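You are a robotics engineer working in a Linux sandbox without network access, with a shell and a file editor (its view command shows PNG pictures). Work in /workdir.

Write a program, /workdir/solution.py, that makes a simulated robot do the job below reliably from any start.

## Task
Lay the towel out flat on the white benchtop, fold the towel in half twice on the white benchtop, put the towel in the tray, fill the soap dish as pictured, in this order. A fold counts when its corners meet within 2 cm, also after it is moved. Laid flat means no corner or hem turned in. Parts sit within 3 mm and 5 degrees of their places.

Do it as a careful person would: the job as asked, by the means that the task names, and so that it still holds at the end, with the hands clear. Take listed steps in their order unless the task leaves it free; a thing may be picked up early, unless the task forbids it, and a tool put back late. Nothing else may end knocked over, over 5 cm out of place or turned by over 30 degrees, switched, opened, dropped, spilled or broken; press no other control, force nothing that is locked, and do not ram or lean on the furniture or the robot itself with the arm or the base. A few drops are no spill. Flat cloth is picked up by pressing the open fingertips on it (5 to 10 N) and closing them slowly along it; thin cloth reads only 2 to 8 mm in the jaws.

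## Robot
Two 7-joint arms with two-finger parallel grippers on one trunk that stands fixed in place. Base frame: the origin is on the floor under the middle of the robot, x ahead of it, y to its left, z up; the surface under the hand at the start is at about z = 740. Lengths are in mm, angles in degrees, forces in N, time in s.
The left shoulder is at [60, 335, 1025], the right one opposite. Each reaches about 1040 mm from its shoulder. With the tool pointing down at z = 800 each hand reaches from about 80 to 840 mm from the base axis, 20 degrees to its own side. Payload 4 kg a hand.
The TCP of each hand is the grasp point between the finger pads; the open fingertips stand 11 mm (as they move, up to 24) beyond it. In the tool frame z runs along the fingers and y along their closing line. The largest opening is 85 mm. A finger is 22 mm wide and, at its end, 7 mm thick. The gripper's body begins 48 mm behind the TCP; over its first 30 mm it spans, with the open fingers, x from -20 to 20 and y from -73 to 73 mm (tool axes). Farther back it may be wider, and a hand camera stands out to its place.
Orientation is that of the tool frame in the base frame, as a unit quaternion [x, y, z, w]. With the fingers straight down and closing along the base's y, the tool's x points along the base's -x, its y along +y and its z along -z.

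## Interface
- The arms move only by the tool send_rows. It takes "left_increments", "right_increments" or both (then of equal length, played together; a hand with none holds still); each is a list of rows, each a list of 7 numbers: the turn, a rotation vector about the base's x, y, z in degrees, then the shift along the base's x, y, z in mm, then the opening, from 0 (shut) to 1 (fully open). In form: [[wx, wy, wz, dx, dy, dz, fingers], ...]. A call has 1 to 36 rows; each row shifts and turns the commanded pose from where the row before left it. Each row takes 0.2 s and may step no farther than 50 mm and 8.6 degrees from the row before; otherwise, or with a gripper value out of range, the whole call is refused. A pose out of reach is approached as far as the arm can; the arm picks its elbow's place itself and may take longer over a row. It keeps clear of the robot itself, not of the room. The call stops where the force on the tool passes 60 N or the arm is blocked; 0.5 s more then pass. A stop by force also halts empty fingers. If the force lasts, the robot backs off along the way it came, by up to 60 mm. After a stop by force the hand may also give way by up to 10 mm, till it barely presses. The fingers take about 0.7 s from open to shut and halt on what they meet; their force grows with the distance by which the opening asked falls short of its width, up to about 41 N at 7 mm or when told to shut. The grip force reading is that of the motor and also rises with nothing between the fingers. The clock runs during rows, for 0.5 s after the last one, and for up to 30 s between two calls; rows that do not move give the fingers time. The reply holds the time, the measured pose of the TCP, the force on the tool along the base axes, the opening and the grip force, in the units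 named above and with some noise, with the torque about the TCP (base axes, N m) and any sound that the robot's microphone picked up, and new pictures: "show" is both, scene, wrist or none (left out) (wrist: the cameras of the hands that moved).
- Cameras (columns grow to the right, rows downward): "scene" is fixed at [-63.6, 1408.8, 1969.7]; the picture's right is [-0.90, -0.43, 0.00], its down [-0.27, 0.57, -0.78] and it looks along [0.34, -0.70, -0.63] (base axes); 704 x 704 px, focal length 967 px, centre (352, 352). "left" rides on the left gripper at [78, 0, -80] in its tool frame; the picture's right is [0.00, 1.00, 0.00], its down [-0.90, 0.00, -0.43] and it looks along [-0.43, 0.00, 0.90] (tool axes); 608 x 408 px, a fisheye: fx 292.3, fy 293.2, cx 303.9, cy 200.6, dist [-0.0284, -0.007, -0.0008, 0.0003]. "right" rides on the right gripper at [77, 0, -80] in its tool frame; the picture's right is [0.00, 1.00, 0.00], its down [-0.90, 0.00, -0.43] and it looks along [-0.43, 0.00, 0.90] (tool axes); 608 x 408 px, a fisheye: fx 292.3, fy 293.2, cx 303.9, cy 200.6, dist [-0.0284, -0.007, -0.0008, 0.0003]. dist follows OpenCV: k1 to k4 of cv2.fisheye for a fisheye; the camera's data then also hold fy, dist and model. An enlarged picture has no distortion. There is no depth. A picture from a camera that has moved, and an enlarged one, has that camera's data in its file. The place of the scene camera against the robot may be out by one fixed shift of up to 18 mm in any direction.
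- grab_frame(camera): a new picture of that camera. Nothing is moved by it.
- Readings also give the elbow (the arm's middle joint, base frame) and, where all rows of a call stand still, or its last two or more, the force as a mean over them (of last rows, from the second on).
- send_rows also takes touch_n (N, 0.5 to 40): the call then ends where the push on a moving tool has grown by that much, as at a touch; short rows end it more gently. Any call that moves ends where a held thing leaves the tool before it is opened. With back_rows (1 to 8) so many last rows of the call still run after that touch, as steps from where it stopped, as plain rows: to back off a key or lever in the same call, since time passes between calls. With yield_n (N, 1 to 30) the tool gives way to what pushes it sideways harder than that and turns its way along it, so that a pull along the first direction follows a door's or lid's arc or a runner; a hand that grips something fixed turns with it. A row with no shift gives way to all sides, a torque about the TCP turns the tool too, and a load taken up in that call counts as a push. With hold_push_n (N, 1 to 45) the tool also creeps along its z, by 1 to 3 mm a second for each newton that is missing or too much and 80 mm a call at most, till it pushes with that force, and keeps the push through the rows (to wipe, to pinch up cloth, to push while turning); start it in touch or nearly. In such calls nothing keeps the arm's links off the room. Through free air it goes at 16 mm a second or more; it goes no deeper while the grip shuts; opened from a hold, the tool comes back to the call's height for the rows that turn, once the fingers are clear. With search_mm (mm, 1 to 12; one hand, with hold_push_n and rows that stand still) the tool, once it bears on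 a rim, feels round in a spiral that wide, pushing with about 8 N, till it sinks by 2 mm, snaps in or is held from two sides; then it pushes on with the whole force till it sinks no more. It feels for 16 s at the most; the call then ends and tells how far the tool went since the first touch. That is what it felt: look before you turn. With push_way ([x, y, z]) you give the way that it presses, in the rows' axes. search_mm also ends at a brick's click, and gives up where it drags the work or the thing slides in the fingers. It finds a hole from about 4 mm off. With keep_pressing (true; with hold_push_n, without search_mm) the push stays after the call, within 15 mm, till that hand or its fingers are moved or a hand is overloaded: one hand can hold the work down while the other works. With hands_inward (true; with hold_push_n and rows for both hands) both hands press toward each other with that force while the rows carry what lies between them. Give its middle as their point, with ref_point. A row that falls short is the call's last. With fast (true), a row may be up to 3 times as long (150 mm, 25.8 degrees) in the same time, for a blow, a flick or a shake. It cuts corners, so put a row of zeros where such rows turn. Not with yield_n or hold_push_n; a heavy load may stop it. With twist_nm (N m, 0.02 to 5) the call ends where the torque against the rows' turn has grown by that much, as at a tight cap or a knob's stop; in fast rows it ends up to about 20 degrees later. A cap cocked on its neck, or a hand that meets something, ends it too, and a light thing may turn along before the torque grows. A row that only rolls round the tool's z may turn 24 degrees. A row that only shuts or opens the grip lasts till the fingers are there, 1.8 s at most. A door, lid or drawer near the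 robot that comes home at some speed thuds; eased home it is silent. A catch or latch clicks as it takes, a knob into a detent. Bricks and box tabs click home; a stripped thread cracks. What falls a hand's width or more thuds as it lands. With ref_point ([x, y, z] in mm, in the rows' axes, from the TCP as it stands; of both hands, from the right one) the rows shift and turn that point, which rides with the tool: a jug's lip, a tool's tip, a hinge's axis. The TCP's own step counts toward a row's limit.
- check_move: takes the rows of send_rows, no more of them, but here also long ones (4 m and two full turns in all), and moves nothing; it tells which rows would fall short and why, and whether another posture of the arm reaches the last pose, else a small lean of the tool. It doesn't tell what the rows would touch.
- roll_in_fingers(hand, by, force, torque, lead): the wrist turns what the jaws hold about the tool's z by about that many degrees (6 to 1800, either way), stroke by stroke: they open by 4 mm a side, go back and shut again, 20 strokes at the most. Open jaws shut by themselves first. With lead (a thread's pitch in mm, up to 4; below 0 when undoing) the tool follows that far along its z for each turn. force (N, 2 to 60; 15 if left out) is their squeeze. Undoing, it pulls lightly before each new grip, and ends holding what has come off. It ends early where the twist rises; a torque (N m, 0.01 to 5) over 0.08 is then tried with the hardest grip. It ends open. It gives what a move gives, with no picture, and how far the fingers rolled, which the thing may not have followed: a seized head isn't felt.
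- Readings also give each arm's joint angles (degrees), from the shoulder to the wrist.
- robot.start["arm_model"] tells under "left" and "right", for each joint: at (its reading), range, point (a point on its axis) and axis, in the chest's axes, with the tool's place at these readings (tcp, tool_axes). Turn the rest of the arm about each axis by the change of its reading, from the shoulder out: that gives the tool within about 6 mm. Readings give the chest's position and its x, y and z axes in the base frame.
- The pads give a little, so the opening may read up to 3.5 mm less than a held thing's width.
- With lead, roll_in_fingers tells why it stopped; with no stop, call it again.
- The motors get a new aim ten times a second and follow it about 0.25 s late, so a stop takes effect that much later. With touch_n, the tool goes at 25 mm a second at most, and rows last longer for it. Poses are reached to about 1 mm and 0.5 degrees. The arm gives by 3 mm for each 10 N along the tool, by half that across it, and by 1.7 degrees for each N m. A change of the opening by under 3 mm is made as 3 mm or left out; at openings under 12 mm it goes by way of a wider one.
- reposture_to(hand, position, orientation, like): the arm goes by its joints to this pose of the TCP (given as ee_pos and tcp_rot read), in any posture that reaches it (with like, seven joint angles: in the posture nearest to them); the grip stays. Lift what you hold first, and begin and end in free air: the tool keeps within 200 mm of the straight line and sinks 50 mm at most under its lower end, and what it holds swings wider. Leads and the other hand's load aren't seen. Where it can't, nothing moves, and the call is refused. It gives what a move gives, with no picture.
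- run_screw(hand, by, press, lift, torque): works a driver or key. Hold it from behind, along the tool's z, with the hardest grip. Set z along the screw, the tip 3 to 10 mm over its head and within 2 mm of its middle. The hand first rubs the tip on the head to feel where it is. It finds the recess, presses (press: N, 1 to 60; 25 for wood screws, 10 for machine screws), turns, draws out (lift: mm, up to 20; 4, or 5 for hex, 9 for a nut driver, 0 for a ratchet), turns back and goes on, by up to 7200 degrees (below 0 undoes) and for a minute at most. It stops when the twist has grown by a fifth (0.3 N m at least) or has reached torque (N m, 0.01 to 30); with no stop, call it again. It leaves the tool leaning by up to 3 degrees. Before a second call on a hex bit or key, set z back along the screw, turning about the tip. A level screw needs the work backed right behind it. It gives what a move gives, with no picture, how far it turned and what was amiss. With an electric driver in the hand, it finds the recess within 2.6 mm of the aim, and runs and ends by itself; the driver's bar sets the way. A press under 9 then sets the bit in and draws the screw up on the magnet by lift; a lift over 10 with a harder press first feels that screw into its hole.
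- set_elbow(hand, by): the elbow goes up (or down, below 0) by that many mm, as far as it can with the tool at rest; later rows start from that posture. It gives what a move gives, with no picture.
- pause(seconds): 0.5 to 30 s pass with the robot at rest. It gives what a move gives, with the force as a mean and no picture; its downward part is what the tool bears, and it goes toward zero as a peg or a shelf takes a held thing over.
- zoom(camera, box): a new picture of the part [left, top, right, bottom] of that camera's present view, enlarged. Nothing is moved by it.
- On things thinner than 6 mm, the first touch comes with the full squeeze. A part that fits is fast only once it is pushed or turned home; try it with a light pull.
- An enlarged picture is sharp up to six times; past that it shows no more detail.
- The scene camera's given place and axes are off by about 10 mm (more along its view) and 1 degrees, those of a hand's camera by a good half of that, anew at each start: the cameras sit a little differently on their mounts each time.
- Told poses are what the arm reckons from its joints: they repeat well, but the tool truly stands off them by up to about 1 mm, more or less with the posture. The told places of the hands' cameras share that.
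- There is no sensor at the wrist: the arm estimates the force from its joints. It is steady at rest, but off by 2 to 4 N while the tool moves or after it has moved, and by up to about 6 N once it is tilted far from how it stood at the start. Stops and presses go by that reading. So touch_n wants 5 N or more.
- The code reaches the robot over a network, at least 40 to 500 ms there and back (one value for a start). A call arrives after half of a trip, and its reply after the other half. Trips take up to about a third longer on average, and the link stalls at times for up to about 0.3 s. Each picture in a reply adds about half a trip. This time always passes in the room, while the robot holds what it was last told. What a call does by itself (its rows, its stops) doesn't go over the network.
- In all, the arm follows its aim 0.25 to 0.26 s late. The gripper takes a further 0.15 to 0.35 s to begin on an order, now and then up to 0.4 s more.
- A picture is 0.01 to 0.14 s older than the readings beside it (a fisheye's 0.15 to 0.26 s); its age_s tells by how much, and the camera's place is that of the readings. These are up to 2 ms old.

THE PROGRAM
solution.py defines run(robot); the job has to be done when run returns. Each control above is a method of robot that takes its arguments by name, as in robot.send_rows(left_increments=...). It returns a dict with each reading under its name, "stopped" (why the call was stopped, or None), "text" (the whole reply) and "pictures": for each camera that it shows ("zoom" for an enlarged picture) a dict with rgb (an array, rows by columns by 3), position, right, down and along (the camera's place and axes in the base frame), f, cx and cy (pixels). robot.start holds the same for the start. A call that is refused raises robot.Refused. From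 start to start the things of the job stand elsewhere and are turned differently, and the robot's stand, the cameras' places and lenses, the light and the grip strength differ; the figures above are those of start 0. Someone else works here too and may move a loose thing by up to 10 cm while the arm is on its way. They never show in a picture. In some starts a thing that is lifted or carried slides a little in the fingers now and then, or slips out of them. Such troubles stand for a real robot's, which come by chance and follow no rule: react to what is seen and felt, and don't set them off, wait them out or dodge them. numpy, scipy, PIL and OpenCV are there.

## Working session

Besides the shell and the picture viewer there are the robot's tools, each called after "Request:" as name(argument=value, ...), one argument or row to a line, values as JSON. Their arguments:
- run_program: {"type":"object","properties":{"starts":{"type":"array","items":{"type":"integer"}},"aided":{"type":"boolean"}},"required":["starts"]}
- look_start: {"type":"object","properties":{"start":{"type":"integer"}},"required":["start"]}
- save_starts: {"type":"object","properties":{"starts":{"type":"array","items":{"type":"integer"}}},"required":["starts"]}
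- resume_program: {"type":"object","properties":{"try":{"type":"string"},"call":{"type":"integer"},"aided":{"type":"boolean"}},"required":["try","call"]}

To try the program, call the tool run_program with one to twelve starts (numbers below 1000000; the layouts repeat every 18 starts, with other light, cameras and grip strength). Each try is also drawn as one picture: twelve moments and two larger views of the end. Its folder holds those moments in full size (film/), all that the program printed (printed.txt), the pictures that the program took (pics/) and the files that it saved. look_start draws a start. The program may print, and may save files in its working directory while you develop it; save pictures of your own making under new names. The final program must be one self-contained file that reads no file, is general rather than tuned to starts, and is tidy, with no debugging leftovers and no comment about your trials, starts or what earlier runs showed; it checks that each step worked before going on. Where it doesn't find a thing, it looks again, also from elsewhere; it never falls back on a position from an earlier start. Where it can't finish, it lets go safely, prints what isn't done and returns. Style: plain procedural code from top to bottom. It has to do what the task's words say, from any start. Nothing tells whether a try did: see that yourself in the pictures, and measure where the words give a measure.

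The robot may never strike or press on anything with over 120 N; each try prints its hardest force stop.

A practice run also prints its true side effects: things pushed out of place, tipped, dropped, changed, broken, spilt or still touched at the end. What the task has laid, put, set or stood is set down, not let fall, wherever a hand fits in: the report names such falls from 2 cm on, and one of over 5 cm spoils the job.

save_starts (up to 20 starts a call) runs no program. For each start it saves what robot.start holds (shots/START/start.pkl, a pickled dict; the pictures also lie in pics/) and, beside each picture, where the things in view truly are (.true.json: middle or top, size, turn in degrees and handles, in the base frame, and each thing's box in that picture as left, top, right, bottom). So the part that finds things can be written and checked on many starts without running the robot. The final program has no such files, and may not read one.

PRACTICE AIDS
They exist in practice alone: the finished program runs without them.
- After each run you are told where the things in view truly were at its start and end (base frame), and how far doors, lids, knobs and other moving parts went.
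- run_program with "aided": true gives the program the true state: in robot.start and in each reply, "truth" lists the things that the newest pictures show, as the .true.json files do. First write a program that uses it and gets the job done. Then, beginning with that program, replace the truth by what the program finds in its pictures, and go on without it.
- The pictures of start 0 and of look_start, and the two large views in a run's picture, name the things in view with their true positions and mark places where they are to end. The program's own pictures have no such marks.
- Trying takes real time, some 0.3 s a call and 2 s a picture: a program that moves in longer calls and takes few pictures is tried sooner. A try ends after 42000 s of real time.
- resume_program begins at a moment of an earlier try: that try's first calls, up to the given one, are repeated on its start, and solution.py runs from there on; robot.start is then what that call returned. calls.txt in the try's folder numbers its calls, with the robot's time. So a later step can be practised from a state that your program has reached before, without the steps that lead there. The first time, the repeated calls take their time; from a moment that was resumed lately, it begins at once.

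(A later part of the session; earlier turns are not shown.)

View /workdir/view/a.png

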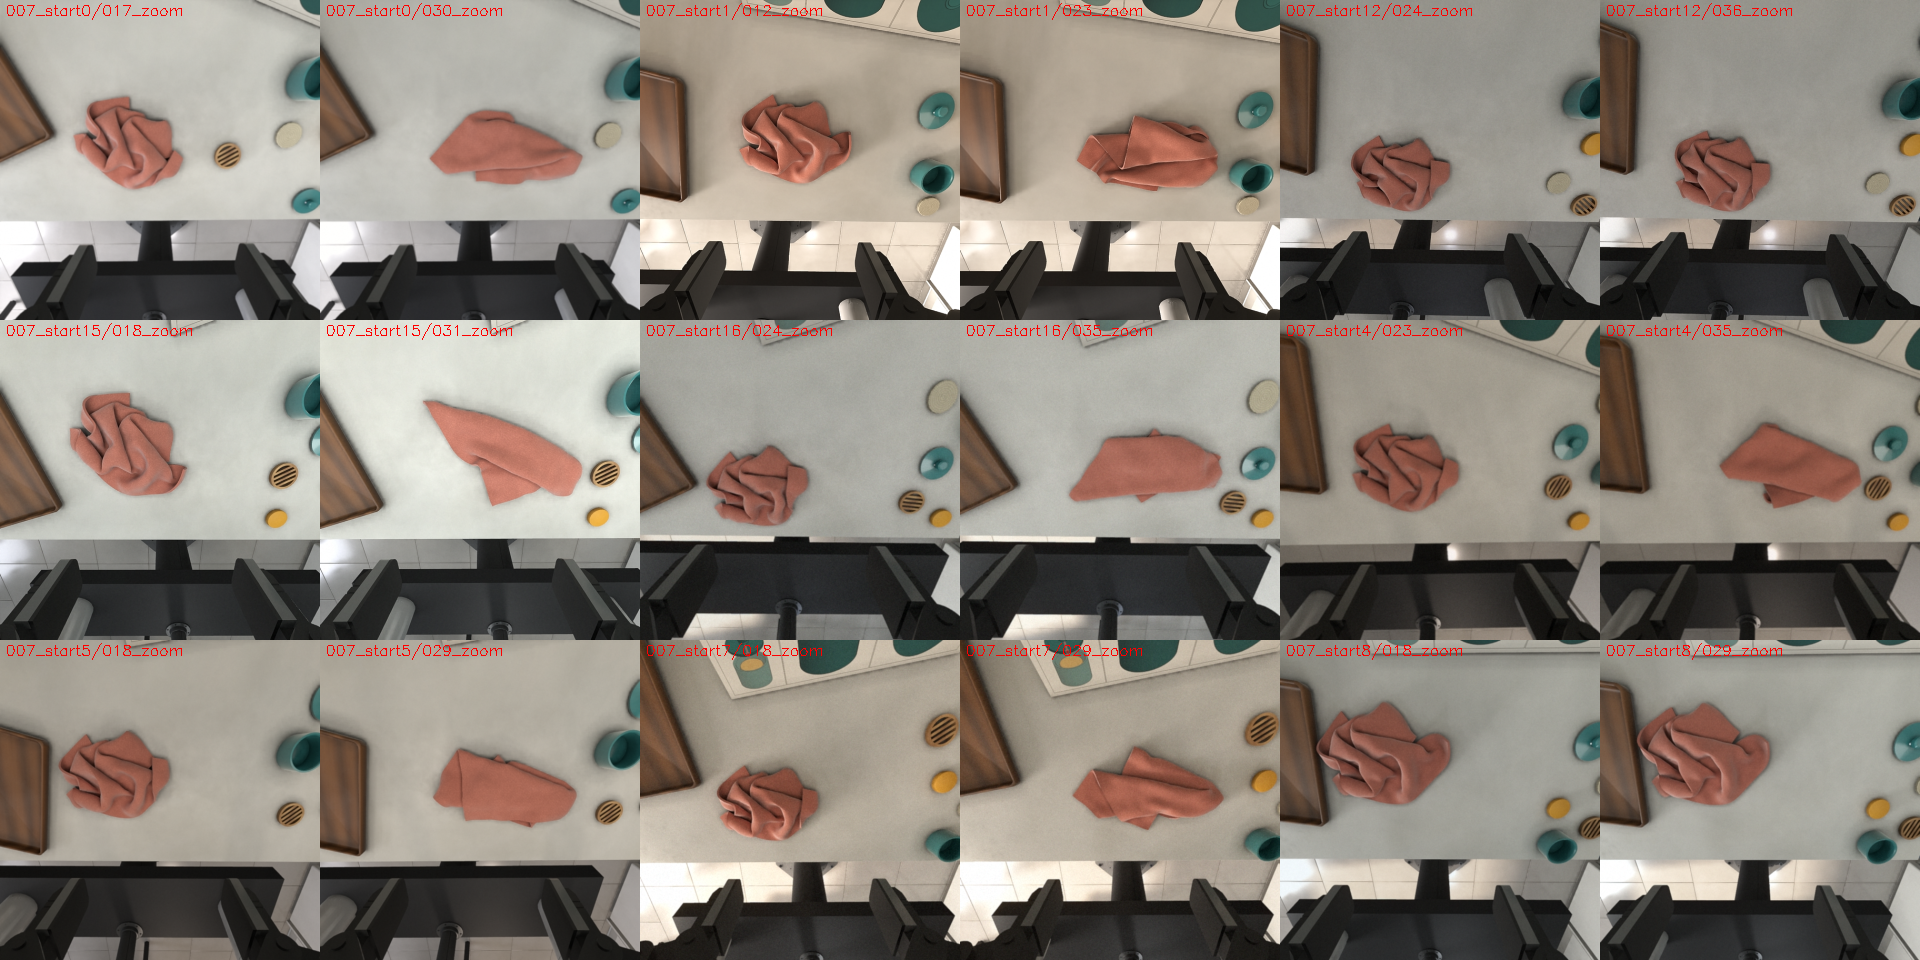

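```bash
cd /workdir; ls; ls dev runs; cat dev/base.py
```

```text
dev
pics
runs
shots
solution.py
start0
view
dev:
base.py
e1.py
e2.py
e3.py
e4.py
geo.py
mont.py
t1.py
t2.py

runs:
002_start0
003_start0
004_start0
005_start16
005_start4
005_start5
006_start12
006_start13
006_start16
006_start17
006_start4
006_start5
007_start0
007_start1
007_start12
007_start15
007_start16
007_start4
007_start5
007_start7
007_start8
import numpy as np, cv2, pickle, time
from scipy.spatial.transform import Rotation as Rot, Slerp

DOWN = Rot.from_quat([0, 1, 0, 0])
SHOULDER = {'left': np.array([60., 335, 1025]), 'right': np.array([60., -335, 1025])}
S = {}
A = lambda *v: np.array(v, float)

def pose(h):
    r = S['r']
    return np.array(r[h + '_ee_pos'], float), Rot.from_quat(r[h + '_tcp_rot'])

def down(yaw=0, pitch=0, roll=0):
    return Rot.from_euler('z', yaw, degrees=True) * Rot.from_euler('y', pitch, degrees=True)* Rot.from_euler('x', roll, degrees=True) * DOWN

def lean(h, p, R, reach=705):
    p = np.array(p, float)
    d = p - SHOULDER[h]; d[2] = 0; d /= np.linalg.norm(d)
    ax = np.cross(d, [0, 0, 1])
    for a in range(0, 90, 2):
        Q = Rot.from_rotvec(ax * a, degrees=True) * R
        if np.linalg.norm(p - Q.apply([0, 0, 310]) - SHOULDER[h]) < reach: break
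    return Q

def init(robot):
    S['robot'] = robot
    S['r'] = robot.start
    S['t0'] = time.time()
    S['g'] = {h: (1.0 if robot.start[h+'_width']>80 else 0.0 if robot.start[h+'_grip_force']>10 else robot.start[h+'_width']/85) for h in ('left', 'right')}

def move(step=45, turn=8, n=1, hold=0, **kw):
    """left=(p,R,g) or list of them"""
    tg = {h: kw.pop(h) for h in ('left', 'right') if h in kw}
    tg = {h: v if isinstance(v, list) else [v] for h, v in tg.items()}
    cur = {h: (*pose(h), S['g'][h]) for h in tg}
    rows = {h: [] for h in tg}
    for k in range(len(next(iter(tg.values())))):
        N = n; D = {}
        for h in tg:
            p0, R0, g0 = cur[h]; p, R, g = tg[h][k]
            p = p0 if p is None else np.array(p, float); R = R0 if R is None else R; g = g0 if g is None else g
            w = (R * R0.inv()).as_rotvec(degrees=True)
            D[h] = (w, p - p0, g0, g); cur[h] = (p, R, g)
            N = max(N, int(np.ceil(np.linalg.norm(w) / turn)), int(np.ceil(np.linalg.norm(p - p0) / step)))
        for h, (w, d, g0, g) in D.items():
            rows[h] += [[*map(float, w / N), *map(float, d / N), float(g0 + (g - g0) * (i + 1) / N)] for i in range(N)]
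    for h in tg:
        S['g'][h] = cur[h][2]; rows[h] += [[0,0,0,0,0,0,float(cur[h][2])]]*hold
    N = len(rows[h]); show = kw.pop('show', None)
    for i in range(0, N, 36):
        if show and i + 36 >= N: kw['show'] = show
        r = S['r'] = S['robot'].send_rows(**{h + '_increments': v[i:i + 36] for h, v in rows.items()}, **kw)
        if r['stopped']:
            if 'touch_n' not in kw: print('stopped', r['stopped'])
            break
    for h in tg:
        e = np.linalg.norm(pose(h)[0] - cur[h][0])
        if e > 6 and 'touch_n' not in kw and 'hold_push_n' not in kw: print('SHORT', h, round(e), r['text'].split('clock')[0], r['text'].split('chest axes')[1][60:], r[h+'_joint angles'])
    return r

def truth(name, r=None):
    r = r or S['r']
    for t in r.get('truth', []):
        if t['name'] == name: return t

def save(name, obj):
    pickle.dump(obj, open(name + '.pkl', 'wb'))

def st(tag):
    r=S['r']; t=truth('towel')
    I=lambda v:[int(round(x)) for x in v]
    print(tag, r['clock'], 'L',I(r['left_ee_pos']),r['left_width'],I(r['left_ft_force']),'R',I(r['right_ee_pos']),r['right_width'],I(r['right_ft_force']), t and ([I(c) for c in t['own_corners']],t['lies_open']))

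def pinch(h, c, yaw, g=.4):
    R = down(yaw)
    R = lean(h, [c[0], c[1], 766], R)
    move(**{h: ([c[0], c[1], 850], R, g)})
    move(**{h: ([c[0], c[1], 774], R, g)})
    move(**{h: ([c[0], c[1], 752], R, g)}, touch_n=5, step=5)
    move(**{h: (None, None, 0)}, n=5, hold=1, hold_push_n=7, show='wrist'); st('shut')

def arm_pose(h, q):
    m = S['robot'].start['arm_model'][h]
    R, t = np.eye(3), np.zeros(3); axes = []; pts = []
    for a, p, d in zip(np.array(m['axis']), np.array(m['point']), np.radians(np.array(q) - m['at'])):
        axes.append(R @ a); pts.append(R @ p + t)
        Q = cv2.Rodrigues(a / np.linalg.norm(a) * d)[0]
        t = t + R @ (p - Q @ p); R = R @ Q
    tcp = R @ m['tcp'] + t
    J = np.array([np.r_[np.cross(a, tcp - p), 300 * a] for a, p in zip(axes, pts)]).T
    return tcp + S['robot'].start['chest position'], R @ np.array(m['tool_axes']).T, J

def posture(h, p, R):
    side = 1 if h == 'left' else -1
    d = np.array(p) - SHOULDER[h]; az = np.degrees(np.arctan2(d[1], d[0]))
    x = R.apply([-1, 0, 0]); rel = (np.degrees(np.arctan2(x[1], x[0])) - az) % 360
    q = np.array([-side * az, 40, -20, 70, 10, 70, side * (180 - rel)], float)
    for _ in range(60):
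        t, M, J = arm_pose(h, q)
        e = np.r_[p - t, 300 * (R * Rot.from_matrix(M).inv()).as_rotvec()]
        J[:, 2] = 0
        dq = np.degrees(np.linalg.solve(J.T @ J + 100 * np.eye(7), J.T @ e))
        q += dq / max(1, abs(dq).max() / 15)
        if np.linalg.norm(e) < .5: break
    return q, np.linalg.norm(e)

def repose(h, p, R):
    q, e = posture(h, np.array(p, float), R)
    S['r'] = S['robot'].reposture_to(hand=h, position=[float(v) for v in p], orientation=[float(v) for v in R.as_quat()], like=[float(v) for v in q])
    print('repose', h, q.round(), round(e, 1), S['r'][h + '_joint angles'], S['r']['clock'])

TZ = 740.
def unit(v): v = np.array(v, float); return v / np.linalg.norm(v)
def ang(v): return np.degrees(np.arctan2(v[1], v[0]))
def dirv(a): return A(np.cos(np.radians(a)), np.sin(np.radians(a)))
def tiplen(w): return np.sqrt(57.15**2 - (w/2 - 5.2)**2) - 32.5
SIDE = {'left': 1, 'right': -1}

def hand_pose(h, tip, yaw, side_lean=0, about_y=False, w=0):
    """TCP pose for lowest fingertip point at tip; leans for reach"""
    tip = np.array(tip, float); R0 = down(yaw)
    d = SHOULDER[h] - tip; d[2] = 0; d = unit(d)
    xt = R0.apply([1, 0, 0])
    for a in range(0, 70, 2):
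        v = d * a + A(0, SIDE[h] * side_lean, 0)
        if about_y: v = xt * (v @ xt)
        R = Rot.from_rotvec(np.cross([0, 0, 1], v), degrees=True) * R0
        M = R.as_matrix()
        p = tip - M[:, 2] * tiplen(w) + A(0, 0, 11 * abs(M[2, 0]) + 9 * abs(M[2, 1]))
        if np.linalg.norm(p - M[:, 2] * 310 - SHOULDER[h]) < 712: break
    return p, R

def pick_yaw(h, p, close_dir, turn=0):
    az = ang(np.array(p[:2]) - SHOULDER[h][:2]) - SIDE[h] * 10
    c = (close_dir - 90 + turn / 2 - az - 90) % 180 + 90 + az
    return c - turn / 2

def cur_yaw(h):
    p, R = pose(h); az = ang(p - SHOULDER[h]) - SIDE[h] * 10
    return (ang(R.apply([0, 1, 0])) - 90 - az) % 360 + az

def fly(tg, z=900, **kw):
    """tg: h -> (p,R,g,yaw): go over at height with yaw waypoints"""
    W = {}
    for h, (p, R, g, yaw) in tg.items():
        p0, R0 = pose(h); y0 = cur_yaw(h)
        up = A(p0[0], p0[1], max(p0[2], min(z, p0[2] + 100)))
        ov = A(p[0], p[1], max(p[2], min(z, p[2] + 100)))
        mid = (up + ov) / 2; mid[2] = max(mid[2], z)
        W[h] = [(up, None, None), (mid, hand_pose(h, mid - [0, 0, 24], (y0 + yaw) / 2)[1], g), (ov, R, g), (p, R, g)]
    return move(**W, **kw)

def park(h): return (A(400, SIDE[h] * 400, 1050), down(180), 1, 180)

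def pinch2(pts, w=50, side_lean=0, force=7, n=6, show='wrist'):
    """pts: h -> (xy, yaw)"""
    T = {h: hand_pose(h, A(*p, TZ + 14), yaw, side_lean, True, w) for h, (p, yaw) in pts.items()}
    fly({h: (*T[h], w / 85, pts[h][1]) for h in pts})
    for h in pts:
        move(**{h: (pose(h)[0] - [0, 0, 20], None, None)}, touch_n=5, step=5)
    r = move(**{h: (None, None, 0) for h in pts}, n=n, hold=1, hold_push_n=force, show=show); st('shut')

def carry(W, **kw):
    """W: h -> list of (tip, yaw, side_lean)"""
    return move(**{h: [(*hand_pose(h, t, y, s), None) for t, y, s in v] for h, v in W.items()}, **kw)

def tip(h):
    p, R = pose(h); return p + R.apply([0, 0, 24])

def release(hs, w=50):
    move(**{h: (None, None, w / 85) for h in hs}, n=3, hold=2)
    move(**{h: (pose(h)[0] + [0, 0, 70], None, None) for h in hs}, step=25)

def make_room(robot):
    T = {t['name']: t for t in robot.start['truth']}
    b = T['white benchtop']['top']; edge = b[0] - 370; tr = T['wash tray']
    u = dirv(tr['yaw']); v = A(-u[1], u[0])
    yt = min((A(*tr['top'][:2]) + a * 112.5 * u + c * 137.5 * v)[1] for a in (-1, 1) for c in (-1, 1))
    mid = A(edge + 180, yt - 230)
    P = {n: A(*T[n]['centre'][:2]) for n in ['soap dish', 'drain grid', 'loofah pad', 'round soap', 'dish lid']}
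    for n in sorted(P, key=lambda n: P[n][1]):
        if P[n][1] < mid[1] - 280: continue
        best = None
        for x in np.arange(edge + 45, edge + 340, 10):
            for y in np.arange(b[1] - 475, mid[1] - 280, 10):
                c = min(100, min(np.linalg.norm(q - [x, y]) for k, q in P.items() if k != n)) - .01 * np.linalg.norm(P[n] - [x, y])
                if best is None or c > best[0]: best = (c, A(x, y))
        q = best[1]; wd = T[n]['size'][0]
        def room(a):
            return min(np.linalg.norm(o - (c + s * 45 * dirv(a))) for c in (P[n], q) for s in (-1, 1) for o in [P[k] for k in P if k != n] + [A(*T['towel']['centre'][:2]) + unit(P[n] - T['towel']['centre'][:2]) * 90])
        a = max(range(0, 180, 15), key=room); yaw = pick_yaw('right', P[n], a)
        z = TZ + tiplen(wd) + (2 if n != 'soap dish' else 15)
        if n == 'dish lid': wd = 18; z = TZ + 24 + 15
        g = min(1, (wd + 16) / 85)
        fly({'right': (A(*P[n], z), down(yaw), g, yaw)})
        move(right=(None, None, 0), hold=2); print(n, S['r']['right_width'], q)
        move(right=[(A(*P[n], z + 65), None, None), (A(*q, z + 65), None, None), (A(*q, z + 1), None, None)], step=30)
        move(right=(None, None, g), hold=2)
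        P[n] = q
    return mid, edge

def look(mid, other=True):
    tg = {'right': (A(mid[0] + 10, mid[1], 1100), down(180), 1, 180)}
    if other: move(left=(park('left')[0], *park('left')[1:3])) if abs(cur_yaw('left') - 180) < 170 else 0
    fly(tg, show='wrist')
    S['robot'].zoom(camera='right', box=[134, 0, 474, 340])
    st('look')
    return np.array(truth('towel')['own_corners'])[:, :2], np.array(truth('towel')['centre'])[:2]
```

```bash
cd /workdir; cat dev/geo.py dev/mont.py; cat dev/e4.py; cat shots/0/pics/000_scene.true.json | head -c 5000
```

```text
import numpy as np, cv2, json
def project(pic, P):
    d = np.asarray(P, float) - pic['position']
    x, y, z = d @ np.array(pic['right']), d @ np.array(pic['down']), d @ np.array(pic['along'])
    if 'dist' in pic:
        r = np.hypot(x, y) + 1e-9; t = np.arctan2(r, z); k = pic['dist']
        td = t * (1 + k[0]*t**2 + k[1]*t**4 + k[2]*t**6 + k[3]*t**8)
        return np.stack([pic['cx'] + pic['f']*td*x/r, pic['cy'] + pic['fy']*td*y/r], -1)
    z = np.where(z > 1, z, 1e-6)
    return np.stack([pic['cx'] + pic['f']*x/z, pic['cy'] + pic['f']*y/z], -1)
def top(pic, x0=200, x1=1000, y0=-600, y1=620, z=740, s=2.):
    X, Y = np.meshgrid(np.arange(x1, x0, -s), np.arange(y1, y0, -s), indexing='ij')
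    uv = project(pic, np.stack([X, Y, 0*X+z], -1)).astype(np.float32)
    return cv2.remap(pic['rgb'], uv[..., 0], uv[..., 1], cv2.INTER_LINEAR)
def load(f):
    p = json.load(open(f.replace('.png', '.json'))); p = {k: (np.array(v) if isinstance(v, list) else v) for k, v in p.items()}
    p['rgb'] = cv2.imread(f)[:, :, ::-1].copy(); return p
import sys, cv2, numpy as np
def mont(files, out, cols=3, w=600):
    ims=[]
    for f in files:
        im=cv2.imread(f) if isinstance(f,str) else f
        h=int(im.shape[0]*w/im.shape[1])
        im=cv2.resize(im,(w,h),interpolation=cv2.INTER_AREA)
        if isinstance(f,str): cv2.putText(im,'/'.join(f.split('/')[-3:]).replace('/pics','').replace('.png',''),(5,15),0,.5,(0,0,255),1)
        ims.append(im)
    rows=[]
    for i in range(0,len(ims),cols):
        r=ims[i:i+cols]; H=max(x.shape[0] for x in r)
        r=[np.pad(x,((0,H-x.shape[0]),(0,0),(0,0))) for x in r]+[np.zeros((H,w,3),np.uint8)]*(cols-len(r))
        rows.append(np.hstack(r))
    cv2.imwrite(out,np.vstack(rows))
if __name__=='__main__':
    mont(sys.argv[4:],sys.argv[1],int(sys.argv[2]),int(sys.argv[3]))
def run(robot):
    init(robot)
    D = down(180); m = np.array(truth('towel')['centre'])
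    s = {573:0, 638:1, 572:2, 570:3, 469:4, 444:5, 628:6, 538:7, 627:8, 532:9, 585:10, 555:11, 452:12, 513:13, 500:14, 554:15, 355:16, 511:17}[int(m[0])]
    repose('left', park('left')[0], D); repose('right', [m[0], m[1]-100, 1050], D)
    mid, edge = make_room(robot)
    C, m = look(mid, False)
    w, ins = [(50, 18), (60, 25), (40, 15)][s % 3]
    u = unit(m - C[0]); p = C[0] + ins * u
    yaw = pick_yaw('right', p, ang(u) + 90, -90)
    pinch2({'right': (p, yaw)}, w)
    t = tip('right')
    carry({'right': [(t + [0, 0, 100], yaw, 0), (A(*m, 1000), yaw, 0), (A(mid[0], mid[1] + 100, 1230), yaw - 90, 0)]}, show='both'); st('hang')
    carry({'right': [(A(mid[0], mid[1] + 170, 1200), yaw - 90, 0), (A(mid[0], mid[1] + 60, 1000), yaw - 90, 0), (A(mid[0], mid[1] - 190, 775), yaw - 90, 0), (A(mid[0], mid[1] - 225, 750), yaw - 90, 0)]}); st('kite')
    release(['right'])
    C, m = look(mid, False)
    e = unit(C[3] - C[0]); nrm = A(-e[1], e[0]); nrm *= np.sign(nrm @ (m - C[0]))
    pa = C[0] + 28 * unit(m - C[0]); pb = C[3] - e * 25 + nrm * 15
    # lay toward the left with the right hand far
    turn = 90 + (90 - ang(e))
    ya = pick_yaw('right', pa, ang(m - C[0]) + 90, turn); yb = pick_yaw('left', pb, ang(e), turn)
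    pinch2({'right': (pa, ya), 'left': (pb, yb)}, w)
    half = 122
    def both(c, z, a, sl, f):
        return {'left': (A(*(c + half * dirv(a)), z), yb + f * turn, sl), 'right': (A(*(c - half * dirv(a)), z), ya + f * turn, sl)}
    def go(L, **kw): return carry({h: [x[h] for x in L] for h in ('left', 'right')}, **kw)
    c0 = (pa + pb) / 2
    go([both(c0, 850, ang(e), 0, 0), both(mid, 1170, ang(e), 5, 0)], show='both'); st('hang2')
    go([both(mid + [0, -80], 1170, ang(e) + turn / 2, 15, .5), both(mid + [0, -170], 1160, 180, 27, 1)], show='both'); st('turned')
    go([both(mid + [0, -150], 1100, 180, 27, 1), both(mid + [0, 130], 800, 180, 27, 1), both(mid + [0, 185], 748, 180, 27, 1)], show='both'); st('laid')
    release(['left', 'right'])
    C, m = look(mid)
{"time_s": 0.0, "things": [{"name": "towel", "centre": [573.0, 41.0, 762.0], "corners": [[672.0, 36.0, 743.0], [598.0, 165.0, 743.0], [469.0, 40.0, 745.0], [546.0, -77.0, 756.0]], "top_z": 807.0, "own_corners": [[672.0, 36.0, 743.0], [551.0, -56.0, 743.0], [566.0, -57.0, 761.0], [598.0, 165.0, 743.0]], "lies_open": 0.28, "box": [297, 306, 404, 378]}, {"name": "white benchtop", "top": [750.0, 60.0, 740.0], "size": [1040.0, 740.0], "yaw": -90.0}, {"name": "wash tray", "top": [683.0, 357.0, 746.0], "size": [213.0, 263.0], "yaw": -68.0}, {"name": "soap dish", "centre": [700.0, -226.0, 765.0], "size": [70.0, 70.0, 50.0], "yaw": -168.0, "tilt": 0, "foot_top_z": [740.0, 790.0], "box": [338, 233, 369, 268]}, {"name": "drain grid", "centre": [556.0, -166.0, 746.0], "size": [58.0, 58.0, 12.0], "yaw": -150.0, "tilt": 0, "foot_top_z": [740.0, 752.0], "box": [388, 279, 415, 299]}, {"name": "loofah pad", "centre": [593.0, -311.0, 745.0], "size": [55.0, 55.0, 10.0], "yaw": -32.0, "tilt": 0, "foot_top_z": [740.0, 750.0], "box":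 [400, 243, 424, 260]}, {"name": "round soap", "centre": [602.0, -409.0, 748.0], "size": [48.0, 48.0, 16.0], "yaw": -165.0, "tilt": 0, "foot_top_z": [740.0, 756.0], "box": [419, 221, 435, 237]}, {"name": "dish lid", "centre": [429.0, -406.0, 754.0], "size": [70.0, 70.0, 29.0], "yaw": 177.0, "tilt": 0, "foot_top_z": [740.0, 769.0], "box": [479, 239, 510, 258]}, {"name": "turmeric carton", "centre": [500.0, -615.0, 749.0], "size": [54.0, 36.0, 18.0], "yaw": -82.0, "tilt": 0, "foot_top_z": [740.0, 758.0], "box": [486, 189, 505, 208]}]}
```

View /workdir/start0/pics/000_scene.png

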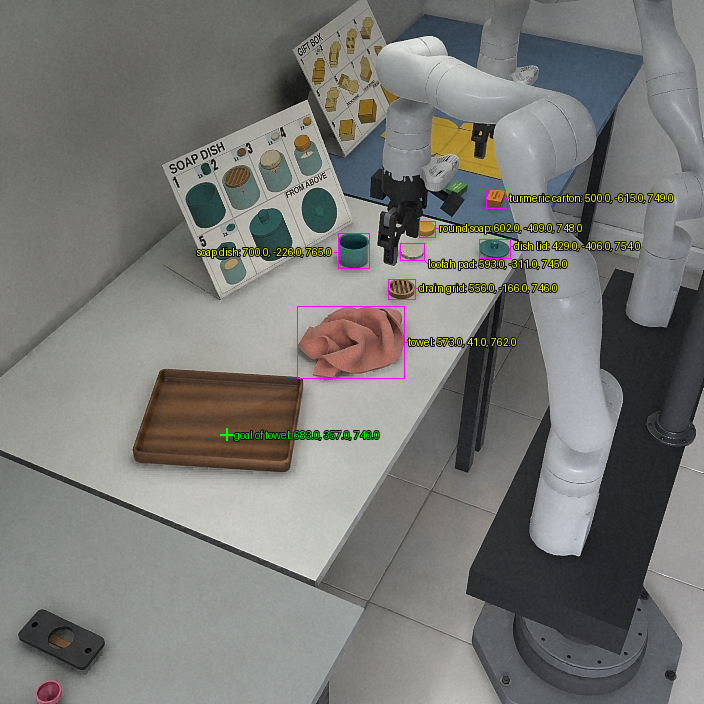

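```bash
cd /workdir; ls runs/006_start4/pics runs/007_start4/pics; cat runs/007_start4/calls.txt | head -60; python dev/mont.py view/a.png 3 520 $(for s in 0 1 4 5 7 8; do ls runs/007_start$s/pics/*zoom*.png | head -1; done)
```

```text
runs/006_start4/pics:
000_left.json
000_left.png
000_right.json
000_right.png
000_scene.json
000_scene.png
005_zoom.json
005_zoom.png
010_right.json
010_right.png
011_right.json
011_right.png
017_left.json
017_left.png
018_left.json
018_left.png
018_right.json
018_right.png
018_scene.json
018_scene.png
019_left.json
019_left.png
019_right.json
019_right.png
019_scene.json
019_scene.png
021_left.json
021_left.png
021_right.json
021_right.png
021_scene.json
021_scene.png
022_zoom.json
022_zoom.png

runs/007_start4/pics:
000_left.json
000_left.png
000_right.json
000_right.png
000_scene.json
000_scene.png
022_right.json
022_right.png
023_zoom.json
023_zoom.png
027_right.json
027_right.png
029_right.json
029_right.png
029_scene.json
029_scene.png
034_right.json
034_right.png
035_zoom.json
035_zoom.png
041_left.json
041_left.png
041_right.json
041_right.png
043_left.json
043_left.png
043_right.json
043_right.png
043_scene.json
043_scene.png
044_left.json
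044_left.png
044_right.json
044_right.png
044_scene.json
044_scene.png
045_left.json
045_left.png
045_right.json
045_right.png
045_scene.json
045_scene.png
050_right.json
050_right.png
052_zoom.json
052_zoom.png
1 7.2 s reposture_to
2 13.5 s reposture_to
3 17.2 s send_rows
4 19.7 s send_rows
5 22.0 s send_rows
6 23.8 s send_rows
7 27.6 s send_rows
8 29.6 s send_rows
9 32.5 s send_rows
10 34.3 s send_rows
11 38.0 s send_rows
12 40.7 s send_rows
13 44.7 s send_rows
14 47.0 s send_rows
15 50.6 s send_rows
16 51.1 s zoom
17 54.3 s send_rows
18 55.8 s send_rows
19 59.9 s send_rows
20 65.2 s send_rows
21 69.8 s send_rows
22 73.2 s send_rows
23 74.7 s send_rows
24 78.1 s send_rows
25 78.6 s zoom
26 84.4 s send_rows
27 85.8 s send_rows
28 87.5 s send_rows
29 90.1 s send_rows
30 93.3 s send_rows
31 97.0 s send_rows
32 101.9 s send_rows
33 106.0 s send_rows
34 107.4 s send_rows
35 110.7 s send_rows
36 114.7 s send_rows
37 115.2 s zoom
```

View /workdir/view/a.png

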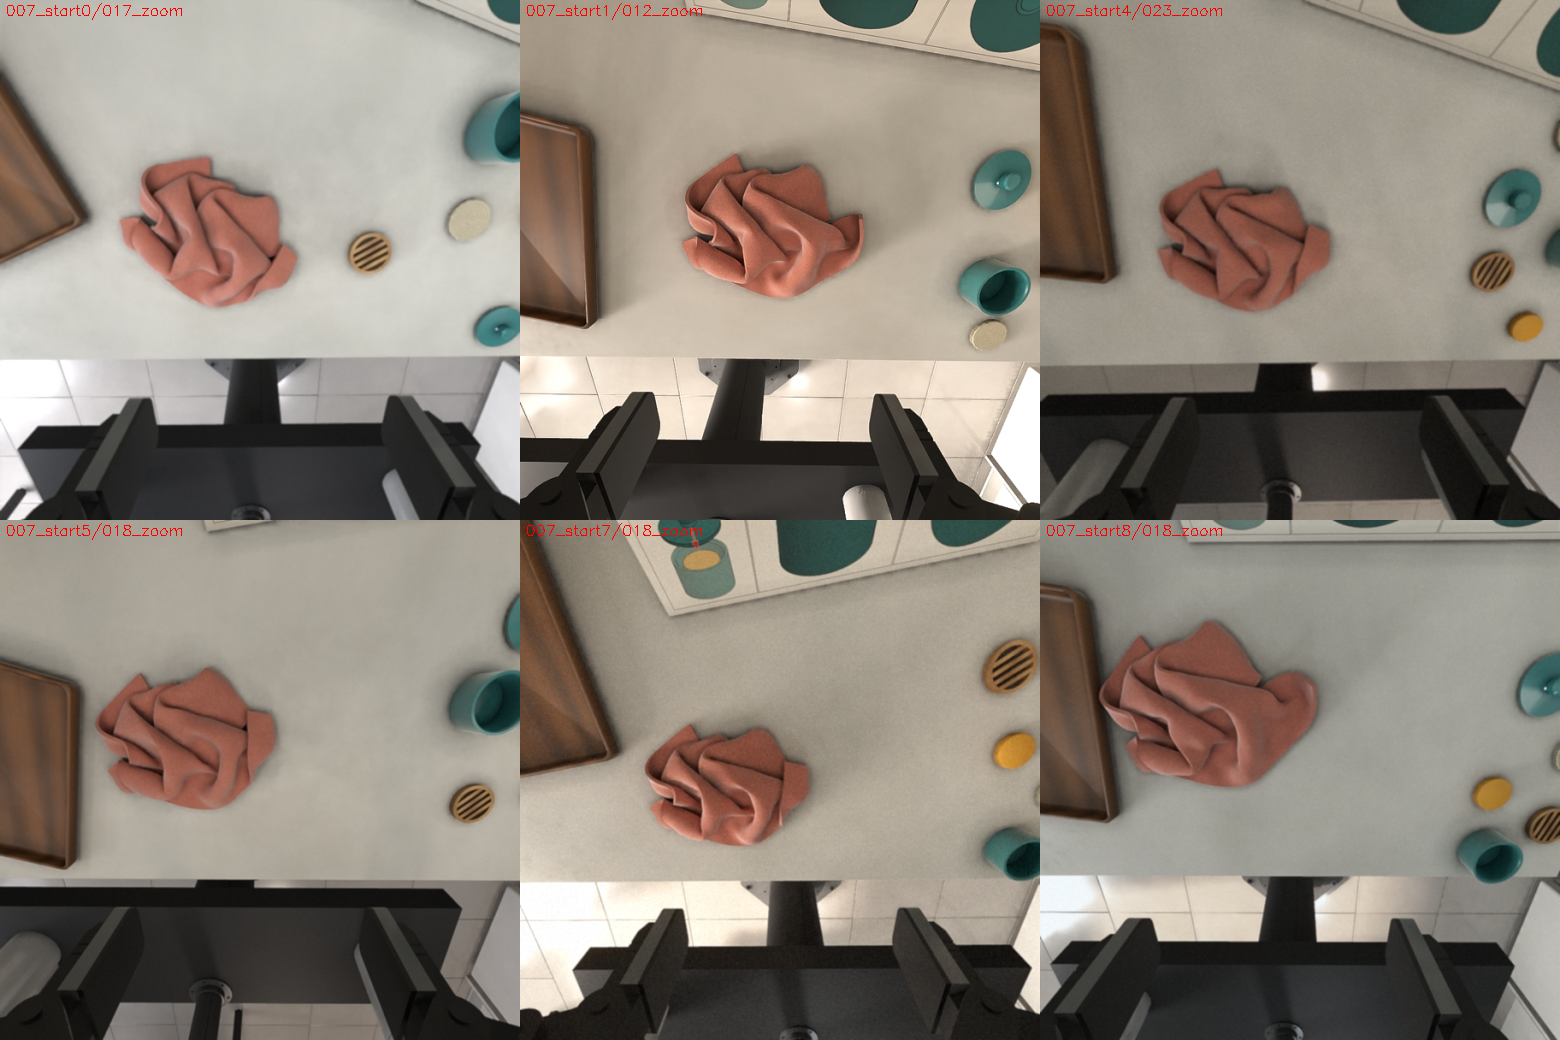

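```bash
cd /workdir; python dev/mont.py view/a.png 4 400 $(for s in 4 5 12 13 16 17; do ls runs/006_start$s/pics/*zoom*.png | tail -1; done) $(for s in 0 1 4 5 7 8; do ls runs/007_start$s/pics/*zoom*.png | sed -n 2p; done); python dev/mont.py view/b.png 3 500 runs/006_start4/pics/018_*.png runs/006_start4/pics/019_*.png runs/006_start4/pics/021_*.png
```

```text
(no output)
```

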